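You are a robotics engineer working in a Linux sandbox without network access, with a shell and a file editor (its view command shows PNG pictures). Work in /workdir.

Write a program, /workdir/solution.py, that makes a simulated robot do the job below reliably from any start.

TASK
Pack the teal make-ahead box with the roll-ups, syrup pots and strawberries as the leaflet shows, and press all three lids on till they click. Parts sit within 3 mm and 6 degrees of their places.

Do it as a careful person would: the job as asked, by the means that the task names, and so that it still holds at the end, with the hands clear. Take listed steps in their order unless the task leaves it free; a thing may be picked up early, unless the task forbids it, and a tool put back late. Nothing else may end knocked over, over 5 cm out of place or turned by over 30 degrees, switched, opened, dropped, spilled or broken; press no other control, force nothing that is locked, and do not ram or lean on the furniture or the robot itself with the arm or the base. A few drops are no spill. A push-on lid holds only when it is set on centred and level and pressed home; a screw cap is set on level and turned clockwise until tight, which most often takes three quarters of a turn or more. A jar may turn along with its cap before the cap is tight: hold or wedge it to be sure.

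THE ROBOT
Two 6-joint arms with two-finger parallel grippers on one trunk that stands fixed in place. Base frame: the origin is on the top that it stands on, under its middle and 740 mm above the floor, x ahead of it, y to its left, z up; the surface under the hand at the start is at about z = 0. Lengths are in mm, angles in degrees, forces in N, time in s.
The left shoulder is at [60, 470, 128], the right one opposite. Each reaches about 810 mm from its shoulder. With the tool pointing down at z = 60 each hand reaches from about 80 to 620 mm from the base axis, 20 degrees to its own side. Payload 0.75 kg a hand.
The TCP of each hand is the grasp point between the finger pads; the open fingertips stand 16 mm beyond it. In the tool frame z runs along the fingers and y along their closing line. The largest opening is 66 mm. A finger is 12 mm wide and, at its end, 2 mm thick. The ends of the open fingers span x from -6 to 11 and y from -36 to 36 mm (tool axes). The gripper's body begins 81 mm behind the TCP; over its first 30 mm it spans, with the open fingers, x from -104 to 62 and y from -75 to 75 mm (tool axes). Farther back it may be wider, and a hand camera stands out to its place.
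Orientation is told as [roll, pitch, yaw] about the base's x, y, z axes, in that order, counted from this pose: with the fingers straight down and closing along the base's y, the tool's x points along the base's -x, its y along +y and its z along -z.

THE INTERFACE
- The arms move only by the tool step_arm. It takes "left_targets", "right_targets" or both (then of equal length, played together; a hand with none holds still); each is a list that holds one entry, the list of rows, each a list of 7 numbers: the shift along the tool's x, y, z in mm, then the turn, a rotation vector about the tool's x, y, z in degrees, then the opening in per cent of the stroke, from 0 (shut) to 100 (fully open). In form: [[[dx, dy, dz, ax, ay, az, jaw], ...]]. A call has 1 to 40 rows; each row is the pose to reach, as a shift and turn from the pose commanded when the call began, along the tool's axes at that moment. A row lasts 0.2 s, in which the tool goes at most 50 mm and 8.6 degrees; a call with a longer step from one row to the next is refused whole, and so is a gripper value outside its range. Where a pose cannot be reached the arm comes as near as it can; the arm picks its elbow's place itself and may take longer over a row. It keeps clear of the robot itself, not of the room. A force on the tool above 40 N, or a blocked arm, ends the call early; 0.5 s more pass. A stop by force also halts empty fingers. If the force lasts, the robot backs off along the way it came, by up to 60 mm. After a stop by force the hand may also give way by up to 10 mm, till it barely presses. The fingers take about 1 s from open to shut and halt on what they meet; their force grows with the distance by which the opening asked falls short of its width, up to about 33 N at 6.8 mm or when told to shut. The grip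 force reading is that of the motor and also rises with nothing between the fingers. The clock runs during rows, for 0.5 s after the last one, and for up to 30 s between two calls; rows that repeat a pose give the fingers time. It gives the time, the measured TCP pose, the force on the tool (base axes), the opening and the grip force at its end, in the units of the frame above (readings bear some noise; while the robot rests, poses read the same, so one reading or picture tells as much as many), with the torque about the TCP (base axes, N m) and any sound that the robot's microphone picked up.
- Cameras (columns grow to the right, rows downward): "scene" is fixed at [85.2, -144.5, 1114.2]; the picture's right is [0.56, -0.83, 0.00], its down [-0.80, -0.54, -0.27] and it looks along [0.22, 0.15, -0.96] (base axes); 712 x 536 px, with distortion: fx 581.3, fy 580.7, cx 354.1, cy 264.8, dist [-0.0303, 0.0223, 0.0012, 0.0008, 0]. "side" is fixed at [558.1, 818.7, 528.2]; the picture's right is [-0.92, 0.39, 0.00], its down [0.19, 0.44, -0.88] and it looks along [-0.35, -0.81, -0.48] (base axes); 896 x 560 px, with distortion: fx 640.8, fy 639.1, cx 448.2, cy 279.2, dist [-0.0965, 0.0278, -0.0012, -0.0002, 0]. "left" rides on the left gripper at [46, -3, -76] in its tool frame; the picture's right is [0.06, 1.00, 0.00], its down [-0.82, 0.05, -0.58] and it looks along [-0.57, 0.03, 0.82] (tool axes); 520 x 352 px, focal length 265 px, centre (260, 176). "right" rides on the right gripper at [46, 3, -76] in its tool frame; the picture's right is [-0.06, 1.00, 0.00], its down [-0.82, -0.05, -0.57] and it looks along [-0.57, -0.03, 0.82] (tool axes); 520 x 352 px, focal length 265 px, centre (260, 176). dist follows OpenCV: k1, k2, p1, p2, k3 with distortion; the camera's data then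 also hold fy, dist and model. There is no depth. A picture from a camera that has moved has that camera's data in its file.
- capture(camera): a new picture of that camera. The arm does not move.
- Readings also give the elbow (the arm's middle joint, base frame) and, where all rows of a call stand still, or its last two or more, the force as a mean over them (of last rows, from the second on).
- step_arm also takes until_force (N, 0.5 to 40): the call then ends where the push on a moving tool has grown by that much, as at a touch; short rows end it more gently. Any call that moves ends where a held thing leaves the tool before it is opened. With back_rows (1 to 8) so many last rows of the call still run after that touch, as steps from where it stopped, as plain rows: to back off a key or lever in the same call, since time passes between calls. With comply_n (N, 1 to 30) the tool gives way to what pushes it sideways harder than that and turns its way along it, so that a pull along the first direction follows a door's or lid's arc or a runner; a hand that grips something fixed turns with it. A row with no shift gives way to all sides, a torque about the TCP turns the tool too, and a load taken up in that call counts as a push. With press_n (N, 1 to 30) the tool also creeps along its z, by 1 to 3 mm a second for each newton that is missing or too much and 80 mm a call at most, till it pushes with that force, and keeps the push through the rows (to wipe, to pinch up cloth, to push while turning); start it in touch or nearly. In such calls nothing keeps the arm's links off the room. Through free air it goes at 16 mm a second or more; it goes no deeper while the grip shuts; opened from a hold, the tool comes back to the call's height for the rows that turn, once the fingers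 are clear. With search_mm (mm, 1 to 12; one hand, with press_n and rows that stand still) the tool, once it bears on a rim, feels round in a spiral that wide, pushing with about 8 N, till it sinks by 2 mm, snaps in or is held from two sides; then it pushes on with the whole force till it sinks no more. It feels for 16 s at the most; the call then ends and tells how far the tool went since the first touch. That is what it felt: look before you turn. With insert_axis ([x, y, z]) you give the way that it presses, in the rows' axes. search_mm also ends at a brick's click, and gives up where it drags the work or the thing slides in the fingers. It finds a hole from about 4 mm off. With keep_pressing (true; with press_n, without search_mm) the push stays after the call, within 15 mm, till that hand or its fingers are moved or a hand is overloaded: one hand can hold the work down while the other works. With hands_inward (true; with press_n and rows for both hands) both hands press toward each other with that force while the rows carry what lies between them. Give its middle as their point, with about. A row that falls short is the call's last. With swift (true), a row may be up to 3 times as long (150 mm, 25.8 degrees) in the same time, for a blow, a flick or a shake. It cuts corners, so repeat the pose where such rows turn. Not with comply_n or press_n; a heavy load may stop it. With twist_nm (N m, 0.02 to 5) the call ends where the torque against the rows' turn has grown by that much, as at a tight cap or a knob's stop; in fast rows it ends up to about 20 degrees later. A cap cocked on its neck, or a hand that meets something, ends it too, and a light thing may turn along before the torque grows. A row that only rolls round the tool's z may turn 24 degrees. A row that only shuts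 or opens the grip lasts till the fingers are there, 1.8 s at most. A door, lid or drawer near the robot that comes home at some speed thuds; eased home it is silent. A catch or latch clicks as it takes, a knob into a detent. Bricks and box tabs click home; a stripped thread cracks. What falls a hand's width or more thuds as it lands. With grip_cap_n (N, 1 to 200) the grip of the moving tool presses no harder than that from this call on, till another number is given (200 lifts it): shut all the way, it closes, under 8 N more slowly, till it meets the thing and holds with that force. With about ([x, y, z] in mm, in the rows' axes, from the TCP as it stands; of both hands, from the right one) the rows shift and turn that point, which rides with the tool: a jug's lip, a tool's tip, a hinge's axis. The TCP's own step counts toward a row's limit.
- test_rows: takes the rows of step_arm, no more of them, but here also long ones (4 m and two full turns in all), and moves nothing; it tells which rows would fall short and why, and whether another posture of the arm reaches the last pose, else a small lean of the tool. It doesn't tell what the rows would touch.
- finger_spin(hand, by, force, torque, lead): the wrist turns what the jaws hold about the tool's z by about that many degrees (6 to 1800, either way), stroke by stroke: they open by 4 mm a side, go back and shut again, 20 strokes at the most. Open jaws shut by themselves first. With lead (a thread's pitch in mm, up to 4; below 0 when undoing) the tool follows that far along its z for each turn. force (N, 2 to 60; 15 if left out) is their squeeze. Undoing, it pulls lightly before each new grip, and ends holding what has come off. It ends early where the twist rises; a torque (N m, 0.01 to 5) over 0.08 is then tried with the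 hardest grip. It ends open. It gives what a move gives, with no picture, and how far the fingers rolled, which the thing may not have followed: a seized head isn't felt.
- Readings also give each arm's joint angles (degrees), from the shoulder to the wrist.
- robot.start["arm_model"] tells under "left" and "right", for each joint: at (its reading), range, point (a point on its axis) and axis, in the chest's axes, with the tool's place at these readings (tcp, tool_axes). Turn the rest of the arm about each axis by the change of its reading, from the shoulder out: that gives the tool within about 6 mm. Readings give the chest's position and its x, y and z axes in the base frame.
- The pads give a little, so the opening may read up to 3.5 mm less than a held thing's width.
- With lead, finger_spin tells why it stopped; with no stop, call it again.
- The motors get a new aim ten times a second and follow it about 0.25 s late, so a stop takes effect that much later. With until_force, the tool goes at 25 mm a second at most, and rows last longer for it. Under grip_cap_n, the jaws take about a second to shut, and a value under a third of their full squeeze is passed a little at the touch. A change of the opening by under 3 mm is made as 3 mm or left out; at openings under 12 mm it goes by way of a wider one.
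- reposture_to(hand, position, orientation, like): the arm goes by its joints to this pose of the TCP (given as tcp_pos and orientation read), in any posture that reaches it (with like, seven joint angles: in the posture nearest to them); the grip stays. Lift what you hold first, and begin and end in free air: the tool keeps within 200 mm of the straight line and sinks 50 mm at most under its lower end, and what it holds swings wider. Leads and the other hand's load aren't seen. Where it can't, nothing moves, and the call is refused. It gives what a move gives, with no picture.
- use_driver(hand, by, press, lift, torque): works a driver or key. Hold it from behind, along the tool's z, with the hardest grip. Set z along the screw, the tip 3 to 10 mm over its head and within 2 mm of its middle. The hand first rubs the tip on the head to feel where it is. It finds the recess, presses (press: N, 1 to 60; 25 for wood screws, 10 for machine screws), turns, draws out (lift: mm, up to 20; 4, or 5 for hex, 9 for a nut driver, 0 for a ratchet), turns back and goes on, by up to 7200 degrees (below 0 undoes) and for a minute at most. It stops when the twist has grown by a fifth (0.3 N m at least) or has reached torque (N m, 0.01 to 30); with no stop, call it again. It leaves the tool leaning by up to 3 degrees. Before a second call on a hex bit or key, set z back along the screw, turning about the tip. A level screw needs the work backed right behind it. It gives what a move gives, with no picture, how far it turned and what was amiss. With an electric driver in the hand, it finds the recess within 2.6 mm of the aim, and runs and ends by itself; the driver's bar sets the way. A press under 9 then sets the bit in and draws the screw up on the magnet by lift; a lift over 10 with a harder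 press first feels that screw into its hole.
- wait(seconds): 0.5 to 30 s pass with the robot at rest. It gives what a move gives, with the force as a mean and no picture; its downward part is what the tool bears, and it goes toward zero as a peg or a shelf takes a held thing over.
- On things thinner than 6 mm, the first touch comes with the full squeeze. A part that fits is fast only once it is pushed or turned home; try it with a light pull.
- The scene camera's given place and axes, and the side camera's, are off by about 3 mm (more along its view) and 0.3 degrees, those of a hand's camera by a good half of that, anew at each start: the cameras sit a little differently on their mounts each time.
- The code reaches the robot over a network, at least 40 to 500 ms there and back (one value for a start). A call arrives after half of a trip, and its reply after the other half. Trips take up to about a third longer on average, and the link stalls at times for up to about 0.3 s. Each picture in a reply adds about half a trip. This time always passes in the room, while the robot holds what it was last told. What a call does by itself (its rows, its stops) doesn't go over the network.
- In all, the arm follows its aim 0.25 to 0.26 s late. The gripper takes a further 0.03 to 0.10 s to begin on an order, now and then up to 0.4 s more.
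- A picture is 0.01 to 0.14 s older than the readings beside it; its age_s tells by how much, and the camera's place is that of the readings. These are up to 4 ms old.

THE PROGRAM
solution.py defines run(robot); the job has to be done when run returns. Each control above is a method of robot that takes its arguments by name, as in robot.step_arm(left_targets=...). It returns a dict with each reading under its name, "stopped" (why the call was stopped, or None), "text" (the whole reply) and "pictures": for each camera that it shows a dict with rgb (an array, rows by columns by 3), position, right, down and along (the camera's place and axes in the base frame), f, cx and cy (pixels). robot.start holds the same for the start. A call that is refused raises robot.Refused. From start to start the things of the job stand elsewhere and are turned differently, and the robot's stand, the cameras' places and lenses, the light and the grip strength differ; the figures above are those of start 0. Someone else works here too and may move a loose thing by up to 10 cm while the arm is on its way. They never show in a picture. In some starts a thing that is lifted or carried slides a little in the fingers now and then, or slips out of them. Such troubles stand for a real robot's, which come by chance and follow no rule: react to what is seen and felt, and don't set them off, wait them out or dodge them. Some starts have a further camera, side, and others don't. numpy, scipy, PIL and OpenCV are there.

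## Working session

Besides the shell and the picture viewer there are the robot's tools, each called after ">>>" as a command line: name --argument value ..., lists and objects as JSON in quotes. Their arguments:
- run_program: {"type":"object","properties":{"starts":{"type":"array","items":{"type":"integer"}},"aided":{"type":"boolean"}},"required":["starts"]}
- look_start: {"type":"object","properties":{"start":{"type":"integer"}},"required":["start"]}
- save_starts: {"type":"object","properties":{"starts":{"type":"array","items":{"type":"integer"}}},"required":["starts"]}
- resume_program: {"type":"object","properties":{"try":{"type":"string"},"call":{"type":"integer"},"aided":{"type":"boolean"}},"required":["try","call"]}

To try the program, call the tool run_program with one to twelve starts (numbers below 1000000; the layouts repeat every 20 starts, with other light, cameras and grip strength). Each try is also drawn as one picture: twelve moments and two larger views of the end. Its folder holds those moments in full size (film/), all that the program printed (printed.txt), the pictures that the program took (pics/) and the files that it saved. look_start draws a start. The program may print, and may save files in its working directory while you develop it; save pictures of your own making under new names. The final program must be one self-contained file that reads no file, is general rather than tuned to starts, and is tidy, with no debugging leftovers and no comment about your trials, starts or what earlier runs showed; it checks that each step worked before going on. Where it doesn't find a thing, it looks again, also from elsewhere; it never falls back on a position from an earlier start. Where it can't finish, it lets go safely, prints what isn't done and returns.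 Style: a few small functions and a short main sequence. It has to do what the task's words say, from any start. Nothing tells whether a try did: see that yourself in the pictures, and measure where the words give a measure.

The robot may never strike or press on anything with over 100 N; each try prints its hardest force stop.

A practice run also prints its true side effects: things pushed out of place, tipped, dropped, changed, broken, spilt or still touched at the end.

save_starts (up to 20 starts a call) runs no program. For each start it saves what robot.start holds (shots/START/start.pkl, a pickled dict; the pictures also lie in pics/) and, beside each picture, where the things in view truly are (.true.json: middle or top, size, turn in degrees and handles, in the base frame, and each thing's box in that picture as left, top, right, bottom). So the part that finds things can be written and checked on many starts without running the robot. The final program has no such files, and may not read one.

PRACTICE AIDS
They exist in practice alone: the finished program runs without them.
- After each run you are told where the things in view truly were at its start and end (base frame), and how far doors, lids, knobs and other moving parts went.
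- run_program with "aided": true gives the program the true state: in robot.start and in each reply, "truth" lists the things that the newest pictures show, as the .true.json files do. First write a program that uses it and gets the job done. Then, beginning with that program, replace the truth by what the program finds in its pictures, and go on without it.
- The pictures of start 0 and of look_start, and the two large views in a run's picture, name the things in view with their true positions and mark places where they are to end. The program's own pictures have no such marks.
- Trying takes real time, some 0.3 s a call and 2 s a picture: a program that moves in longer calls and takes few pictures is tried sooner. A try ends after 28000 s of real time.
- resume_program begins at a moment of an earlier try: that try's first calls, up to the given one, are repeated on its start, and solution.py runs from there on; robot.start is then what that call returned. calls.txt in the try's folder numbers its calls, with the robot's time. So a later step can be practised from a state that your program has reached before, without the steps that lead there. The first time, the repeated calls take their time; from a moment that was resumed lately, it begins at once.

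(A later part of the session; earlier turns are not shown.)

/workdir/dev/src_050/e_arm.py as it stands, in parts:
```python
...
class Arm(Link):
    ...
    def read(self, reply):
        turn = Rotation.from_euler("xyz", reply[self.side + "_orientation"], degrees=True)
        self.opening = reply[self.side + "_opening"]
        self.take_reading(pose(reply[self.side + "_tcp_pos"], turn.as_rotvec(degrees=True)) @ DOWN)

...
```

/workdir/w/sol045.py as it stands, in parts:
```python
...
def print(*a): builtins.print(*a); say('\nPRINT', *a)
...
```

```bash
cd /workdir; cat dev/src/e_arm.py dev/src/f_room.py
```

```text
# ---------------------------------------------------------------- the arms

SHOULDERS = {"left": (60, 470, 128), "right": (60, -470, 128)}
JOINTS = [((0, 0, 0), 2), ((0, 0, 0), 1), ((59.55, 0, 300), 1),
          ((0, 0, 200), 2), ((0, 0, 100), 1), ((0, 0, 104.8), 2)]
MASSES = [(0.8, (0, 0, 0)), (0.8, (20, 0, 210)), (0.32, (0, 0, 105)),
          (0.41, (0, 0, 50)), (0.12, (0, 0, 45)), (0.8, (10, 0, 0))]
SAG = np.array([0, 0.14, 0.13, 0.4, 0.4, 0])    # degrees for each N m
WRIST = 199.8             # from the wrist's middle to the TCP
REACH = 604               # from the shoulder to the wrist's middle
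ELBOW = 33                # how far the elbow may swing out beyond the shoulder, where a wall may stand
STROKE = 66
ARM_DOUBT = variances(1.5, 1.5, 1.5, 3, 2, 2.5, 0.05, 0.08, 0.2, 2, 1.5, 1.8)


class Setback(Exception):
    """A step went wrong and may be tried again."""


class Stuck(Exception):
    """The job cannot go on."""


def joint_frames(side, angles):
    """The frames of the six joints, and last that of the tool."""
    frames = [pose(SHOULDERS[side])]
    for angle, (offset, axis) in zip(angles, JOINTS):
        frames.append(frames[-1] @ pose(offset, np.eye(3)[axis] * angle))
    return frames[1:] + [frames[-1] @ pose((0, 0, 95))]


def wrist_of(side, tool):
    return tool[:3, 3] - WRIST * tool[:3, 2] - SHOULDERS[side]


def elbow_swing(wrist):
    """About how far the elbow swings outward when the wrist is at x + iy from the shoulder."""
    return (300 - abs(wrist)) * abs(wrist.imag) / abs(wrist)


def joint_angles(side, tool):
    wrist = wrist_of(side, tool)
    upper, fore, crank = np.hypot(59.55, 300), 300, np.arctan2(59.55, 300)
    bend = np.arccos(np.clip((wrist @ wrist - upper ** 2 - fore ** 2) / (2 * upper * fore), -1, 1))
    waist = np.arctan2(wrist[1], wrist[0])
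    shoulder = (np.arctan2(norm(wrist[:2]), wrist[2]) - crank
                - np.arctan2(fore * np.sin(bend), upper + fore * np.cos(bend)))
    forearm = Rotation.from_euler("ZY", [waist, shoulder + bend + crank]).as_matrix()
    hand = Rotation.from_matrix(forearm.T @ tool[:3, :3]).as_euler("ZYZ")
    return np.degrees([waist, shoulder, bend + crank, *hand])


def gravity_torques(frames):
    centres = np.array([carried(frame, centre) for frame, (_, centre) in zip(frames, MASSES)])
    weights = np.outer([mass for mass, _ in MASSES], (0, 0, -9.81e-3))
    return np.array([frames[j][:3, axis] @ np.cross(centres[j:] - frames[j][:3, 3], weights[j:]).sum(0)
                     for j, (_, axis) in enumerate(JOINTS)])


class Arm(Link):
    """An arm whose link is its tool's true pose.

    Its errors are six joint offsets, three joints' sag under gravity and its base's shift.
    It commands each joint ahead of its goal by what friction will hold back.
    """

    def __init__(self, robot, side, belief):
        self.robot, self.side = robot, side
        self.errors = np.r_[np.zeros(6), -0.06, -0.08, -0.2, np.zeros(3)]
        super().__init__(belief, None, ARM_DOUBT)
        self.read(robot.start)
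        self.mount = inv(self.read_pose) @ View(robot.start["pictures"][side]).told_pose
        self.aim, self.jaw, self.clicked = self.read_pose, STROKE, False
        self.way = np.zeros(6)                      # how each joint turned last, from -1 to 1
        self.friction = np.array([0.1, 0.25, 0.42, 0.16, 0.22, 0.18])
        self.lag_doubt = np.array([variances(1, s) for s in (0.04, 0.25, 0.15, 0.05, 0.06, 0.05)])

    def read(self, reply):
        turn = Rotation.from_euler("xyz", reply[self.side + "_orientation"], degrees=True)
        self.opening = reply[self.side + "_opening"]
        self.take_reading(pose(reply[self.side + "_tcp_pos"], turn.as_rotvec(degrees=True)) @ DOWN)

    def take_reading(self, tool):
        self.read_pose, self.angles = tool, joint_angles(self.side, tool)
        self.torques = gravity_torques(joint_frames(self.side, self.angles))
        self.correct(0)

    def bias(self, torques):
        return self.errors[:6] + np.r_[0, self.errors[6:9], 0, 0] * torques

    def correct(self, step):
        self.errors = self.errors + step
        self.frames = joint_frames(self.side, self.angles + self.bias(self.torques))
        self.pose = pose(self.errors[9:]) @ self.frames[-1]

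    def own_slopes(self):
        back = inv(self.frames[-1])
        turns = np.array([adjoint(back @ frame)[:, 3 + axis]
                          for frame, (_, axis) in zip(self.frames, JOINTS)]).T
        return np.c_[turns, (turns * self.torques)[:, 1:4], adjoint(back)[:, :3]]

    def readings_for(self, tool):
        """The joint readings at which the tool truly has this pose, and the torques there."""
        angles = joint_angles(self.side, pose(-self.errors[9:]) @ tool)
        torques = gravity_torques(joint_frames(self.side, angles))
        return angles - self.bias(torques), torques

    def strain(self, tool):
        """Grows as a pose comes nearer to the arm's limits, the trunk or a side wall; 1 is too near."""
        angles = self.readings_for(tool)[0]
        frames, shoulder = joint_frames(self.side, angles), SHOULDERS[self.side]
        knuckles = carried(frames[-1], block((-28, 28), (-58, 58), [-50]))
        limits = [(norm(wrist_of(self.side, tool)) - 400) / 200,
                  (170 - norm((knuckles - shoulder)[:, :2], axis=1).min()) / 66,
                  (105 - norm(carried(tool, HAND_SKIN)[:, :2], axis=1).min()) / 50,
                  (abs(frames[2][1, 3]) - abs(shoulder[1])) / ELBOW,
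                  (abs(angles[0]) - 60) / 60, (angles[4] - 60) / 62, abs(angles[3]) / 150, abs(angles[5]) / 168]
        return norm(np.maximum(limits, 0), 12)

    def within_reach(self, tool):
        wrist = wrist_of(self.side, tool)
        return pose(wrist * min(0, REACH / norm(wrist) - 1)) @ tool

    def lead(self, torques):
        return self.way * (self.friction + [0, 0.07 * abs(torques[1]), 0, 0, 0, 0]) - SAG * torques

    def learn_lag(self, travel):
        """After a free move: corrects the friction and what the robot is taken to aim at."""
        aimed = joint_angles(self.side, self.aim)
        for j, miss in enumerate(aimed - self.angles - self.lead(self.torques)):
            doubt, slopes = self.lag_doubt[j], np.array([1, self.way[j]])
            doubt[0, 0] += 0.12 ** 2 + (0.12 * min(travel / 200, 1)) ** 2 + 25 * (abs(miss) > 1.2)
            gain = doubt @ slopes / (slopes @ doubt @ slopes + 0.2 ** 2)
            doubt -= np.outer(gain, slopes @ doubt)
            aimed[j] -= gain[0] * miss
            self.friction[j] += gain[1] * miss
        self.aim = joint_frames(self.side, aimed)[-1]

    def route(self, goals, pace):
        """Tool poses through the goals, with the wrist swinging round the shoulder and rolling the way it can."""
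        here, poses = self.pose, []
        for goal in goals:
            spin = wrap(heading(goal) - heading(here))
            a, b = joint_angles(self.side, here), joint_angles(self.side, goal)
            spin += 360 * np.round(((b[0] - b[5]) - (a[0] - a[5]) - spin) / 360)
            lean = twist(inv(level(yaw=spin) @ here) @ goal)[3:]
            shift = goal[:3, 3] - here[:3, 3]
            first, last = (complex(*wrist_of(self.side, T)[:2]) for T in (here, goal))
            n = int(max(norm(shift) / pace, (abs(spin) + norm(lean)) / 6)) + 1
            for part in np.arange(1, n + 1) / n:
                between = level(yaw=spin * part) @ here @ pose(turn=lean * part)
                between[2, 3] = here[2, 3] + shift[2] * part
                wrist = first ** (1 - part) * last ** part
                while elbow_swing(wrist) > max(ELBOW, elbow_swing(first), elbow_swing(last)) + 1:
                    wrist *= 1.01
                between[:2, 3] += (wrist.real, wrist.imag) - wrist_of(self.side, between)[:2]
                poses.append(between)
            here = goal
        return poses

    def send(self, aims, **options):
        """Commands these poses one after the other, in as many calls as it takes."""
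        steps, aims = [], [self.within_reach(aim) for aim in aims]
        for last, aim in zip([self.aim] + aims, aims):
            step = twist(inv(last) @ aim)
            n = int(max(norm(step[:3]) / 48, norm(step[3:]) / 8.3)) + 1
            steps += [nudged(last, step * k / n) for k in range(1, n + 1)]
        for k in range(0, len(steps), 40):
            rows = [[*twist(inv(self.aim) @ aim).tolist(), 100 * self.jaw / STROKE] for aim in steps[k:k + 40]]
            try:
                reply = self.robot.step_arm(**{self.side + "_targets": [rows]}, **options)
            except self.robot.Refused as reason:
                raise Setback(reason) from reason
            self.read(reply)
            heard = str(reply.get("heard"))
            self.clicked = "pop" not in heard and (self.clicked or "snap" in heard or "click" in heard)
            self.aim = self.read_pose if reply["stopped"] else steps[k:k + 40][-1]
            if reply["stopped"]:
                self.lag_doubt[:, 0, 0] += 1
                raise Setback(reply["stopped"])

    def move(self, *goals, pace=30, touch=False, **options):
        """Takes the tool through these true poses; with touch, it may be held up on the way."""
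        start, last, aims = self.pose, self.angles, []
        for tool in self.route(goals, pace):
            angles, torques = self.readings_for(tool)
            self.way, last = np.clip(self.way + (angles - last) / 0.1, -1, 1), angles
            aims.append(joint_frames(self.side, angles + self.lead(torques))[-1])
        self.send(aims + aims[-1:], **options)
        travel = norm(twist(inv(start) @ self.pose) * (1, 1, 1, 2, 2, 2))
        self.loosen(variances(*[0.02] * 6, 0, 0, 0, 0.1, 0.1, 0.1) * travel / 100)
        if not touch:
            self.learn_lag(travel)

    def miss(self, goal):
        return self.pose[:3, 3] - goal[:3, 3]

    def steer(self, goal):
        """After a move in touch: makes up for a sideways miss in the moves to come."""
        self.aim = pose(0.7 * np.clip(self.miss(goal), -4, 4) * (1, 1, 0)) @ self.aim

    def settle(self, goal):
        """Creeps through free air to within a millimetre of a pose."""
        for _ in range(3):
            if norm(self.miss(goal) * (1, 1, 0.5)) > 1:
                self.move(goal, pace=3)

    def travel(self, goal, height=100, **options):
        """Goes to a pose, crossing the table no lower than this height."""
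        z = max(height, min(self.pose[2, 3], goal[2, 3]))
        self.move(*[raised(T, z - T[2, 3]) for T in (self.pose, goal) if T[2, 3] < z - 3], goal, **options)
        if norm(self.miss(goal)) > 6:
            self.move(goal, **options)
        if norm(self.miss(goal)) > 10:
            raise Setback(f"the {self.side} hand falls short")

    def draw_back(self, distance):
        """Backs out of a contact along the tool's axis, and finds out what the robot then aims at."""
        self.send([self.aim @ pose((0, 0, -distance * part / 6)) for part in (1, 2, 3, 4, 5, 6, 6)])
        self.way[1:3] = -1
        self.learn_lag(300)

    def set_jaw(self, jaw, **options):
        self.jaw = float(np.clip(jaw, 0, STROKE))
        self.send([self.aim] * 2, **options)

    def viewpoint(self, target, yaw, slant, distance):
        """The tool pose whose camera looks at a point along the heading yaw, slant off the plumb line."""
        camera = level(*target, yaw) @ pose(turn=(0, -slant, 0)) @ pose((0, 0, distance))
        return camera @ pose(turn=(0, 23, 0)) @ DOWN @ pose(-self.mount[:3, 3])

    def overview(self, target, swerve=0, slant=30, distance=320):
        """An easy viewpoint on a point, about this far round from the line from the shoulder, and off side walls."""
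        x, y, _ = np.subtract(target, SHOULDERS[self.side])
        yaws = np.degrees(np.arctan2(y, x)) + swerve + np.array([0, -30, 30, -70, 70, -110, 110, -145, 145])
        tools = [self.viewpoint(target, yaw, tilt, distance) for tilt in (slant, max(slant, 50)) for yaw in yaws]
        costs = [max(self.strain(tool), 0.8) + (abs(carried(tool, HAND_SKIN)[:, 1]).max() > 575) for tool in tools]
        return tools[np.argmin(costs + np.repeat((0, 0.25), len(yaws)))]

    def park(self):
        out = np.sign(SHOULDERS[self.side][1])
        self.travel(level(250, 490 * out, 250, -50 * out) @ DOWN)


# ---------------------------------------------------------------- looking

Shot = namedtuple("Shot", "camera view hands")
Sighting = namedtuple("Sighting", "score sure place doubt perched")


def best_of(sightings):
    return max(sightings, key=lambda sighting: sighting.score)


class Thing(Link):
    def __init__(self, belief, kind):
        super().__init__(belief, level(300, 0, -100), np.zeros((6, 6)), vague=kind.vague)
        self.kind, self.known = kind, False
        self.slacks = []          # covariances of what may befall it unseen, the likeliest first
        self.rough = False        # only the scene camera has told its place
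        self.perched = False      # it was found lying on other things, at a height that is still unsure
        self.origin = None        # where it was taken from
        self.hunches = []         # poses at which to try it when it is lost
        self.tried = []           # the tool poses in which a hand has come for it in vain

    def rest(self, place, doubt, parent=None):
        """Takes it to stand free at about this place in the room."""
        self.restart(inv(parent.place()) @ place if parent else place, doubt, parent)
        self.slacks = [self.kind.doubt(5, 0, 0)]
        if self.kind is not BOX and not parent:
            self.slacks.append(self.kind.doubt(5, 4, 5))

    def lose(self):
        self.rest(self.place(), np.zeros((6, 6)))
        self.known = False

    def span_z(self):
        """The heights of its lowest and its highest point."""
        heights = carried(self.place(), np.vstack(self.kind.body.corners))[:, 2]
        return heights.min(), heights.max()

    def covers(self, place):
        """Whether a place lies within its bounds, seen from above."""
        return (abs((inv(self.place()) @ place)[:2, 3]) < self.kind.body.bounds[-1, :2]).all()

    def overlaps(self, place, other):
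        """Whether at this place it would take up the same room as a thing that cannot bear it."""
        bearers = [TRAY] + [BOX, RACK] * (self.origin is not None) + [POT] * (self.kind is CAP)
        if self in other.ancestors() or other.kind in bearers and other.kind is not self.kind:
            return False
        T = inv(other.place()) @ place
        return other.kind.encloses(self.kind, T) or self.kind.encloses(other.kind, inv(T))

    def hold(self, arm, grip):
        """Takes it to be centred between the fingers, which have closed at about this grip."""
        kind, pinch = self.kind, adjoint(grip @ pose(PAD) @ level(z=-self.kind.past))
        off = twist(inv(arm.place()) @ self.place() @ grip) * (1, 0, 1, 0, 1, 0)
        along, up, slide = (0.3, 1.5, 0) if kind.soft else (0.7, 0.7, 4.5)
        doubt = variances(along, 0.2, up, 0.4, 1, 0.3 if kind.squeeze > 10 else 1)
        self.restart(nudged(np.eye(4), off) @ inv(grip), pinch @ doubt @ pinch.T, arm)
        self.tried = []
        self.slacks = [pinch @ variances(slide, 0.3, 5.5, *np.multiply(kind.swing, k)) @ pinch.T for k in (1, 3)]

    def nestle(self):
        """Takes what lies on the rack to lie within its cradle, whatever its shaded side suggests."""
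        miss = min(self.pose[1, 3] - np.array(CRADLES), key=abs)
        if isinstance(self.parent, Thing) and self.parent.kind is RACK and abs(miss) < 5:
            excess = miss - np.clip(miss, -0.7, 0.7)
            self.pose = level(y=-excess) @ self.pose
            self.loosen(variances(0, excess, 0, 0, 0, 0))

    def held(self):
        return isinstance(self.parent, Arm)

    def bears(self):
        return any(link.parent is self for link in self.belief.links)

    def shape(self):
        """Its shape, flattened if it is soft and between the fingers."""
        if not (self.kind.soft and self.held()):
            return self.kind.shape
        flat, turn = np.clip(self.parent.opening / self.kind.width, 0.7, 1), self.pose[:3, :3]
        return Shape([solid @ turn.T * (1, flat, flat ** -0.5) @ turn for solid in self.kind.solids])


class Room:
    """The robot, its cameras and the things round it."""

    def __init__(self, robot):
        self.robot, self.belief = robot, Belief()
        self.arms = {side: Arm(robot, side, self.belief) for side in SHOULDERS}
        self.cameras = {side: Link(self.belief, arm.mount, variances(2, 2, 2.5, 0.25, 0.25, 0.25), arm)
                        for side, arm in self.arms.items()}
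        self.cameras["scene"] = Link(self.belief, View(robot.start["pictures"]["scene"]).told_pose,
                                     variances(0, 0, 10, 0, 0, 0))
        self.things = [Thing(self.belief, kind) for kind in KINDS for _ in range(kind.count)]
        self.box = next(thing for thing in self.things if thing.kind is BOX)
        self.shots = {}           # the newest of each camera

    def other(self, arm):
        return next(other for other in self.arms.values() if other is not arm)

    def load(self, arm):
        return next((thing for thing in self.things if thing.parent is arm), None)

    def free_arms(self):
        return [arm for arm in self.arms.values() if not self.load(arm)]

    def clicked(self):
        return any(arm.clicked for arm in self.arms.values())

    def known(self, but=None):
        return [thing for thing in self.things if thing.known and thing is not but]

    def capture(self, name):
        view = View(self.robot.capture(camera=name)["pictures"][name])
        if name in self.arms:
            self.arms[name].take_reading(view.told_pose @ inv(self.arms[name].mount))
        hands = [(arm, Shape(both_fingers(FINGER, arm.opening) + HAND, 100)) for arm in self.arms.values()]
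        self.shots[name] = Shot(self.cameras[name], view, hands)
        return self.shots[name]

    def calibrate_mount(self, side):
        """The open fingers show how a hand's camera sits on its mount; two pictures blur each other's background."""
        arm = self.arms[side]
        arm.set_jaw(STROKE)
        reading, shot = arm.read_pose, self.capture(side)
        arm.mount = inv(reading) @ shot.view.told_pose
        arm.take_reading(reading)
        shot.view.image = (shot.view.image + View(self.robot.start["pictures"][side]).image) / 2
        fingers = Link(self.belief, np.eye(4), np.zeros((6, 6)), arm)
        T, _, doubt = self.belief.between(shot.camera, fingers)
        fit = match(shot.view, Shape(both_fingers(FINGER_OUTLINE, arm.opening)), [black], T, doubt)
        if fit and fit.share > 0.6:
            self.belief.update(shot.camera, fingers, fit)

    def calibrate_arm(self, arm):
        """Measures the box with a hand's camera; tells whether that agrees with what was believed of the arm."""
        shot, doubt = self.capture(arm.side), self.belief.doubt.copy()
        narrow = self.fit(shot, self.box)
        arm.loosen(ARM_DOUBT)
        self.box.loosen(BOX.doubt(4, 0, 0))
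        wide = self.fit(shot, self.box)
        agrees = not (narrow and wide) or wide.score < narrow.score + 0.13 and narrow.surprise < 20
        if agrees:
            self.belief.doubt = doubt
        seen = self.measure(shot, self.box)
        if seen is False:
            self.box.lose()
        return agrees and seen

    def fit(self, shot, thing, slack=0):
        back = inv(shot.camera.place())
        covers = [(other.kind.body, back @ other.place(), 0.7) for other in self.known(but=thing)]
        covers += [(shape, back @ arm.place(), 1.0) for arm, shape in shot.hands]
        T, _, doubt = self.belief.between(shot.camera, thing)
        return match(shot.view, thing.shape(), thing.kind.tints, T, doubt + slack, covers)

    def measure(self, shot, thing, slacks=()):
        """True if a thing is seen, False if it is plainly missing, else None.

        It is taken to have moved within the first slack if that fits clearly better,
        and within a later one only if nothing else fits.
        """
        best, taken = self.fit(shot, thing), 0
        if best is None:
            return None
        seen = max(best.share, best.score) > 0.5 and best.surprise < 20
        for slack in slacks:
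            fit = self.fit(shot, thing, slack)
            gain = fit and min(50, best.length / 3.3) * (fit.score - best.score) - (fit.surprise - best.surprise) / 2
            if fit and fit.share > 0.62 and fit.score > 0.5 and gain > 6:
                best, taken, seen = fit, slack, True
            if seen:
                break
        if not seen:
            return False if best.share < 0.35 and best.score < 0.5 else None
        thing.loosen(taken + thing.rough * thing.kind.doubt(30, 0, 0))
        thing.rough = False
        self.belief.update(shot.camera, thing, best)
        thing.nestle()
        return True

    def align(self, shot, tray):
        """Corrects the place of a tray, whose rim is too unclear to correct the camera by."""
        fit = self.fit(shot, tray)
        if fit and fit.share > 0.8 and fit.length > 300 and fit.surprise < 7:
            tray.rest(upright(shot.camera.place() @ fit.pose, 0), TRAY.doubt(5, 0.4, 0.2))

    def look(self, name, *focus):
        """Measures what a camera sees and seeks the lost things in focus; tells what was seen."""
        shot, seen = self.capture(name), {}
        in_turn = sorted(self.known(), key=lambda t: (t is not self.box, t in focus[-1:], t not in focus))
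        for thing in in_turn if name in self.arms else ():
            if thing.kind is TRAY:
                self.align(shot, thing)
            else:
                seen[thing] = self.measure(shot, thing, thing.slacks if thing in focus else ())
        for thing in focus:
            if not thing.known:
                seen[thing] = self.seek(shot, thing)
        return seen

    def clearance(self, shape, T, but):
        """How near a shape at T comes to the things in the room."""
        gaps = [15]
        for thing in self.known(but):
            body, there = thing.kind.body, inv(thing.place()) @ T
            if but not in thing.ancestors():
                gaps += [body.gap(carried(there, shape.points)), shape.gap(carried(inv(there), body.points))]
        return min(gaps)

    def standing(self, kind, x, y, yaw):
        """The pose of a thing that stands here on the table, a tray or the box."""
        floor = TRAY_FLOOR * any(other.kind is TRAY and other.covers(level(x, y)) for other in self.known())
        if self.box.known and self.box.covers(level(x, y)):
            floor = 49 if kind is LID else 4
        return level(x, y, floor * (1.7 if kind is ROLL else 1) - kind.bottom, yaw)

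    def rivals(self, thing, place):
        return [other for other in self.known() if thing.overlaps(place, other)]

    def vacant(self, thing, place, score=1):
        """Whether a thing may be here; what was taken for the short divider may prove a part of the long one."""
        return all(thing.kind is LONG and other.kind is SHORT and other.origin is None and score > 0.62
                   for other in self.rivals(thing, place))

    def guesses(self, thing, eye, place):
        """The poses, with their covariances, in which a thing would look from the point eye as it does at this place.

        What has been carried may have fallen on top of what the box holds.
        """
        kind = thing.kind
        options = [(place, kind.doubt(5, 2.5 if kind is ROLL else 0.4, 0.2))]
        taken = any(other.kind is kind and other.covers(place) for other in self.known())
        if thing.origin is not None and self.box.known and self.box.bears() and not taken:
            ray = eye - carried(place, kind.shape.bounds.mean(0))
            heaps = [pose(ray * height / ray[2]) @ place for height in (16, 32, 48)]
            options += [(heap, kind.doubt(5, 5, 8)) for heap in heaps if self.box.covers(heap)]
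        return [(guess @ level(yaw=twin), doubt) for (guess, doubt), twin in product(options, kind.twins)
                if self.vacant(thing, guess @ level(yaw=twin))]

    def sight(self, shot, thing, guess, doubt):
        """How well a lost thing fits near a guess."""
        thing.rest(guess, doubt)
        fit = self.fit(shot, thing)
        if fit is None:
            return Sighting(0, False, guess, doubt, False)
        place = shot.camera.place() @ fit.pose
        perched = doubt[3, 3] > 1
        place = place if perched else upright(place, guess[2, 3])
        flaw = thing.kind.plate and 0.25 * dullness(shot.view, thing.kind.shape, fit.pose)
        share, score = fit.share - flaw, fit.score - flaw
        vacant = self.vacant(thing, place, score)
        return Sighting(score * vacant - 0.08 * perched, vacant and max(share, score) > 0.55, place, doubt, perched)

    def sightings(self, shot, thing):
        """The best fit of a lost thing at each hunch and at each likely place, the best of them first."""
        kind, camera, last = thing.kind, shot.camera.place(), thing.place()
        places = thing.hunches + [self.standing(kind, *place) for place in likely_places(shot.view, camera, kind)]
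        groups = filter(None, (self.guesses(thing, camera[:3, 3], place) for place in places))
        found = []
        for rank, group in enumerate(islice(groups, len(thing.hunches) + max(5, 18 // len(kind.twins)))):
            if thing is self.box and thing.origin is not None:
                group = [guess for guess in group if abs(wrap(heading(guess[0]) - heading(last))) <= 90]
            best = best_of(self.sight(shot, thing, *guess) for guess in group)
            slid = [best.place @ level(x) for x in (-39, -26, -13, 13, 26, 39) if kind.plate and best.score > 0.2]
            best = best_of([best, *(self.sight(shot, thing, place, best.doubt) for place in slid)])
            found.append(best._replace(score=best.score - 0.05 * min(rank, 3)))
        thing.rest(last, np.zeros((6, 6)))
        return sorted(found, key=lambda sighting: -sighting.score)

    def seek(self, shot, thing):
        """Takes a lost thing to be where it fits best, if it fits well enough."""
        best = next((sighting for sighting in self.sightings(shot, thing) if sighting.sure), None)
        if best is None:
            return False
        for other in self.rivals(thing, best.place):
            other.lose()
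        thing.rest(best.place, best.doubt, self.box if self.box.known and self.box.covers(best.place) else None)
        thing.known, thing.rough, thing.perched, thing.hunches = True, thing is not self.box, best.perched, []
        if shot.camera.parent:
            self.measure(shot, thing)
        return True
```

```bash
cd /workdir; cat > dev/hopg.py <<'E'
import sys,glob,re
import numpy as np
R=[]
g=lambda x:[float(v) for v in re.search(r'[lr] \(([-\d.]+) ([-\d.]+) ([-\d.]+) \| ([-\d.]+) tilt ([\d.]+)\) o([\d.]+)',x).groups()]
for f in sorted(glob.glob(f'/workdir/runs/{sys.argv[1]}*/trace.txt')):
    L=open(f).read().split('\n'); s=None
    for i,l in enumerate(L):
        if l.startswith('-- shift'): s=i
        if l.startswith('RES') and 'hop' in l and s:
            w=l.split(); M=[x for x in L[s:i] if x.startswith('  #')]
            k=[j for j,x in enumerate(M) if 'grip_cap_n' in x][0]
            a,b,c=g(M[k-1]),g(M[k]),g(M[k+1])
            R.append((float(w[12])>=8,w[5],w[2],a[2],a[5],b[5],c[5],a[3],a[4],f.split('/')[-2],re.search(r'#(\d+)',M[k]).group(1))); s=None
for r in sorted(R,key=lambda r:(r[1],r[3])): print(*r)
E
python3 dev/hopg.py 053 | awk '{print $1,$2,$3,$4,$5,$6,$7,$8,$9}' | paste - - | head -80
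```

```text
False left hop2.5 29.9 46.8 40.3 40.1 91.5 0.3	False left hop4.8 30.2 47.9 40.9 38.0 90.9 0.1
False left hop4.8 30.6 48.0 40.3 40.3 91.5 3.7	False left hop2.5 30.7 48.0 40.7 40.7 89.3 3.4
False left hop4.8 30.7 46.4 39.6 39.6 91.6 0.2	True left hop3.5 30.8 48.2 39.4 39.4 89.7 3.6
False left hop4.8 30.8 46.4 39.2 39.2 93.6 3.3	False left hop4.8 30.8 48.0 39.6 39.6 92.7 3.4
True left hop2.5 30.9 48.7 40.0 36.7 90.1 3.4	False left hop3.5 31.0 46.8 38.9 39.1 90.5 3.5
True left hop2.5 31.0 47.0 39.2 39.2 88.5 3.6	False left hop2.5 31.0 48.4 39.2 39.2 92.3 0.4
False left hop4.8 31.1 48.0 40.2 40.3 90.3 0.3	True left hop2.5 31.1 48.7 39.9 39.3 89.0 3.6
False left hop2.5 31.1 48.7 40.6 40.7 87.9 3.6	False left hop4.8 31.1 47.9 40.0 40.2 90.1 0.0
False left hop2.5 31.2 48.0 40.3 40.3 91.5 0.2	True left hop4.8 31.2 46.5 39.5 39.2 89.5 0.2
False left hop4.8 31.2 47.9 38.9 38.9 86.8 3.5	False left hop2.5 31.2 46.9 39.6 39.6 86.6 0.1
True left hop4.8 31.3 48.0 40.6 34.8 92.8 3.7	False left hop4.8 31.3 48.2 40.3 40.5 91.2 0.2
False left hop3.5 31.3 49.7 38.8 38.8 90.3 3.6	True left hop3.5 31.3 48.4 40.0 40.0 90.5 0.3
False left hop3.5 31.3 46.4 39.6 40.0 91.7 3.6	False left hop4.8 31.3 48.0 40.8 40.8 91.7 3.5
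False left hop4.8 31.3 46.5 39.9 39.9 89.7 0.0	False left hop3.5 31.4 48.2 40.9 40.0 88.7 3.5
False left hop3.5 31.4 50.0 39.2 39.2 94.0 3.5	False left hop4.8 31.4 47.9 40.6 39.9 88.3 3.4
False left hop3.5 31.5 46.8 40.0 40.0 92.7 0.1	True left hop2.5 31.5 47.9 39.3 39.3 87.2 3.5
False left hop2.5 31.6 46.8 39.5 38.9 89.1 3.5	False left hop4.8 31.6 48.4 39.3 39.3 89.3 0.1
False left hop3.5 31.6 46.6 39.3 39.3 90.9 0.2	False left hop2.5 31.6 47.2 38.8 38.8 93.9 3.5
False left hop2.5 31.6 46.5 39.6 39.6 90.3 0.1	False left hop4.8 31.6 48.2 40.3 40.3 88.9 3.4
False left hop4.8 31.7 48.0 39.4 39.4 92.6 3.5	True left hop3.5 31.7 48.2 39.6 39.6 89.4 3.6
False left hop3.5 31.8 46.8 38.9 38.9 91.3 3.4	False left hop2.5 31.8 46.8 39.8 39.8 93.5 3.5
False left hop3.5 31.8 46.5 39.2 39.2 89.6 0.2	True left hop3.5 31.8 48.0 39.6 39.6 90.6 0.2
False left hop2.5 31.8 46.4 38.8 38.8 92.9 3.6	False left hop4.8 31.9 48.5 39.6 39.6 91.7 0.1
False left hop2.5 31.9 47.9 40.3 40.3 87.4 3.6	True left hop3.5 32.0 48.0 40.6 37.9 91.1 3.6
True left hop2.5 32.0 48.0 40.3 37.9 91.9 3.4	False left hop4.8 32.0 46.4 40.0 40.0 92.6 0.2
False left hop3.5 32.2 47.9 39.3 39.3 88.8 0.2	True left hop3.5 32.3 48.4 38.9 39.2 89.6 0.2
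False left hop2.5 32.3 46.4 39.2 39.2 90.9 0.3	False left hop3.5 32.5 48.0 40.0 40.0 90.0 0.4
False right hop4.8 29.5 46.9 40.7 40.7 -90.0 3.6	True right hop3.5 30.0 46.7 40.2 40.2 -89.6 0.1
False right hop3.5 30.1 47.9 40.5 37.1 -88.1 3.8	True right hop3.5 30.1 46.8 40.1 40.2 -89.1 0.1
False right hop4.8 30.2 47.9 40.3 40.5 -89.4 0.2	False right hop3.5 30.4 48.1 40.0 40.2 -88.9 3.6
True right hop2.5 30.4 48.1 38.9 38.9 -88.2 3.2	False right hop2.5 30.5 46.6 40.5 39.8 -89.4 3.4
True right hop3.5 30.5 48.6 39.7 34.6 -90.2 3.5	True right hop3.5 30.6 48.6 39.2 39.2 -88.2 3.4
False right hop2.5 30.6 48.1 38.9 39.2 -86.8 3.6	False right hop2.5 30.6 47.0 40.6 40.7 -89.2 3.7
True right hop3.5 30.7 48.1 39.4 39.4 -91.0 3.5	False right hop2.5 30.7 47.0 41.0 40.3 -91.8 3.6
True right hop4.8 30.9 46.9 39.8 39.1 -89.4 3.7	False right hop2.5 30.9 46.6 40.8 39.2 -89.6 3.9
True right hop3.5 30.9 47.9 39.6 38.9 -89.3 3.3	False right hop4.8 30.9 50.0 40.4 40.6 -89.2 3.5
False right hop3.5 31.0 46.6 39.6 39.6 -90.1 0.2	False right hop3.5 31.0 48.4 40.0 40.1 -89.4 0.1
False right hop3.5 31.1 47.9 40.1 37.7 -88.9 3.6	False right hop2.5 31.1 48.1 39.4 39.6 -88.8 3.3
False right hop3.5 31.1 47.0 39.4 39.4 -86.7 3.5	True right hop2.5 31.1 49.8 39.3 38.9 -89.3 3.5
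False right hop4.8 31.1 47.6 38.6 38.8 -87.1 3.4	False right hop3.5 31.2 48.0 40.6 40.6 -88.6 3.6
False right hop4.8 31.2 46.6 38.9 38.8 -89.5 3.5	False right hop2.5 31.2 49.0 40.3 40.3 -89.3 3.9
True right hop3.5 31.2 48.1 40.0 37.6 -88.2 3.4	True right hop3.5 31.2 48.2 41.2 38.0 -89.1 3.6
True right hop4.8 31.2 46.7 38.9 39.0 -85.9 3.4	False right hop2.5 31.2 48.0 38.4 38.5 -86.9 3.5
True right hop4.8 31.3 47.9 40.1 34.0 -88.2 3.4	False right hop3.5 31.3 47.0 40.2 40.3 -88.8 3.7
False right hop2.5 31.3 47.8 40.4 40.5 -90.0 0.1	True right hop3.5 31.3 48.1 39.1 39.1 -88.4 3.2
False right hop4.8 31.3 46.5 40.3 40.6 -90.1 3.5	True right hop2.5 31.3 45.9 40.3 39.9 -89.2 0.2
True right hop4.8 31.3 49.6 39.0 39.0 -87.6 3.4	False right hop2.5 31.3 48.2 40.4 37.8 -87.0 3.6
False right hop4.8 31.4 49.5 40.4 40.3 -88.8 3.5	True right hop2.5 31.4 46.6 40.9 38.2 -89.0 3.7
True right hop2.5 31.4 48.1 39.2 39.4 -87.1 3.4	False right hop2.5 31.4 47.7 40.7 40.3 -89.5 3.7
False right hop2.5 31.4 46.9 40.6 40.6 -88.6 3.7	False right hop2.5 31.4 47.0 40.0 39.8 -85.4 0.2
True right hop3.5 31.4 46.8 39.8 39.8 -88.8 0.3	False right hop2.5 31.4 47.8 40.0 40.0 -89.9 0.1
True right hop3.5 31.5 46.9 39.4 39.1 -89.2 3.3	True right hop2.5 31.5 47.9 40.1 40.3 -88.5 0.0
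False right hop4.8 31.5 49.8 40.0 38.6 -87.2 3.5	True right hop4.8 31.5 46.7 38.9 38.9 -88.7 3.4
False right hop2.5 31.5 47.9 40.0 40.1 -87.7 0.1	True right hop4.8 31.6 49.0 40.1 35.7 -89.1 3.4
False right hop2.5 31.6 48.2 40.2 39.5 -90.0 0.1	False right hop2.5 31.6 46.7 40.2 40.2 -90.3 0.4
False right hop4.8 31.7 46.5 40.0 40.1 -90.2 3.7	False right hop4.8 31.7 46.9 40.3 40.3 -89.6 3.8
False right hop3.5 31.7 46.9 41.2 38.9 -89.0 3.5	False right hop2.5 31.8 46.2 39.1 39.1 -89.6 0.1
False right hop3.5 31.8 46.8 39.8 39.8 -89.1 0.1	False right hop3.5 31.8 47.9 40.3 40.3 -89.4 0.2
False right hop2.5 31.8 45.5 40.3 40.6 -88.2 3.6	False right hop3.5 31.8 46.8 40.0 39.8 -87.3 0.1
True right hop2.5 31.8 49.8 40.0 38.8 -87.7 3.6	False right hop3.5 31.8 46.6 39.2 39.2 -88.4 0.1
True right hop4.8 31.9 46.9 39.4 39.1 -88.4 3.5	False right hop2.5 31.9 48.0 39.3 39.3 -89.7 0.1
True right hop4.8 31.9 48.6 38.2 38.3 -89.4 3.4	False right hop2.5 31.9 47.9 40.0 40.0 -88.4 0.1
False right hop2.5 32.0 46.8 40.0 37.6 -87.5 3.4	False right hop3.5 32.0 48.4 40.1 40.2 -87.5 0.1
False right hop2.5 32.2 47.9 39.1 39.1 -88.9 0.3	False right hop4.8 32.2 47.0 38.9 39.0 -86.8 0.1
True right hop4.8 32.3 46.4 39.8 39.8 -87.1 0.3	False right hop3.5 32.4 47.9 38.8 38.9 -89.5 0.2
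False right hop4.8 32.5 46.7 39.5 39.6 -89.9 0.2	False right hop4.8 32.5 49.5 38.9 38.9 -88.3 0.1
False right hop3.5 32.6 49.8 39.6 39.6 -89.0 0.1	True right hop3.5 32.7 48.2 39.0 39.0 -87.9 0.2
```

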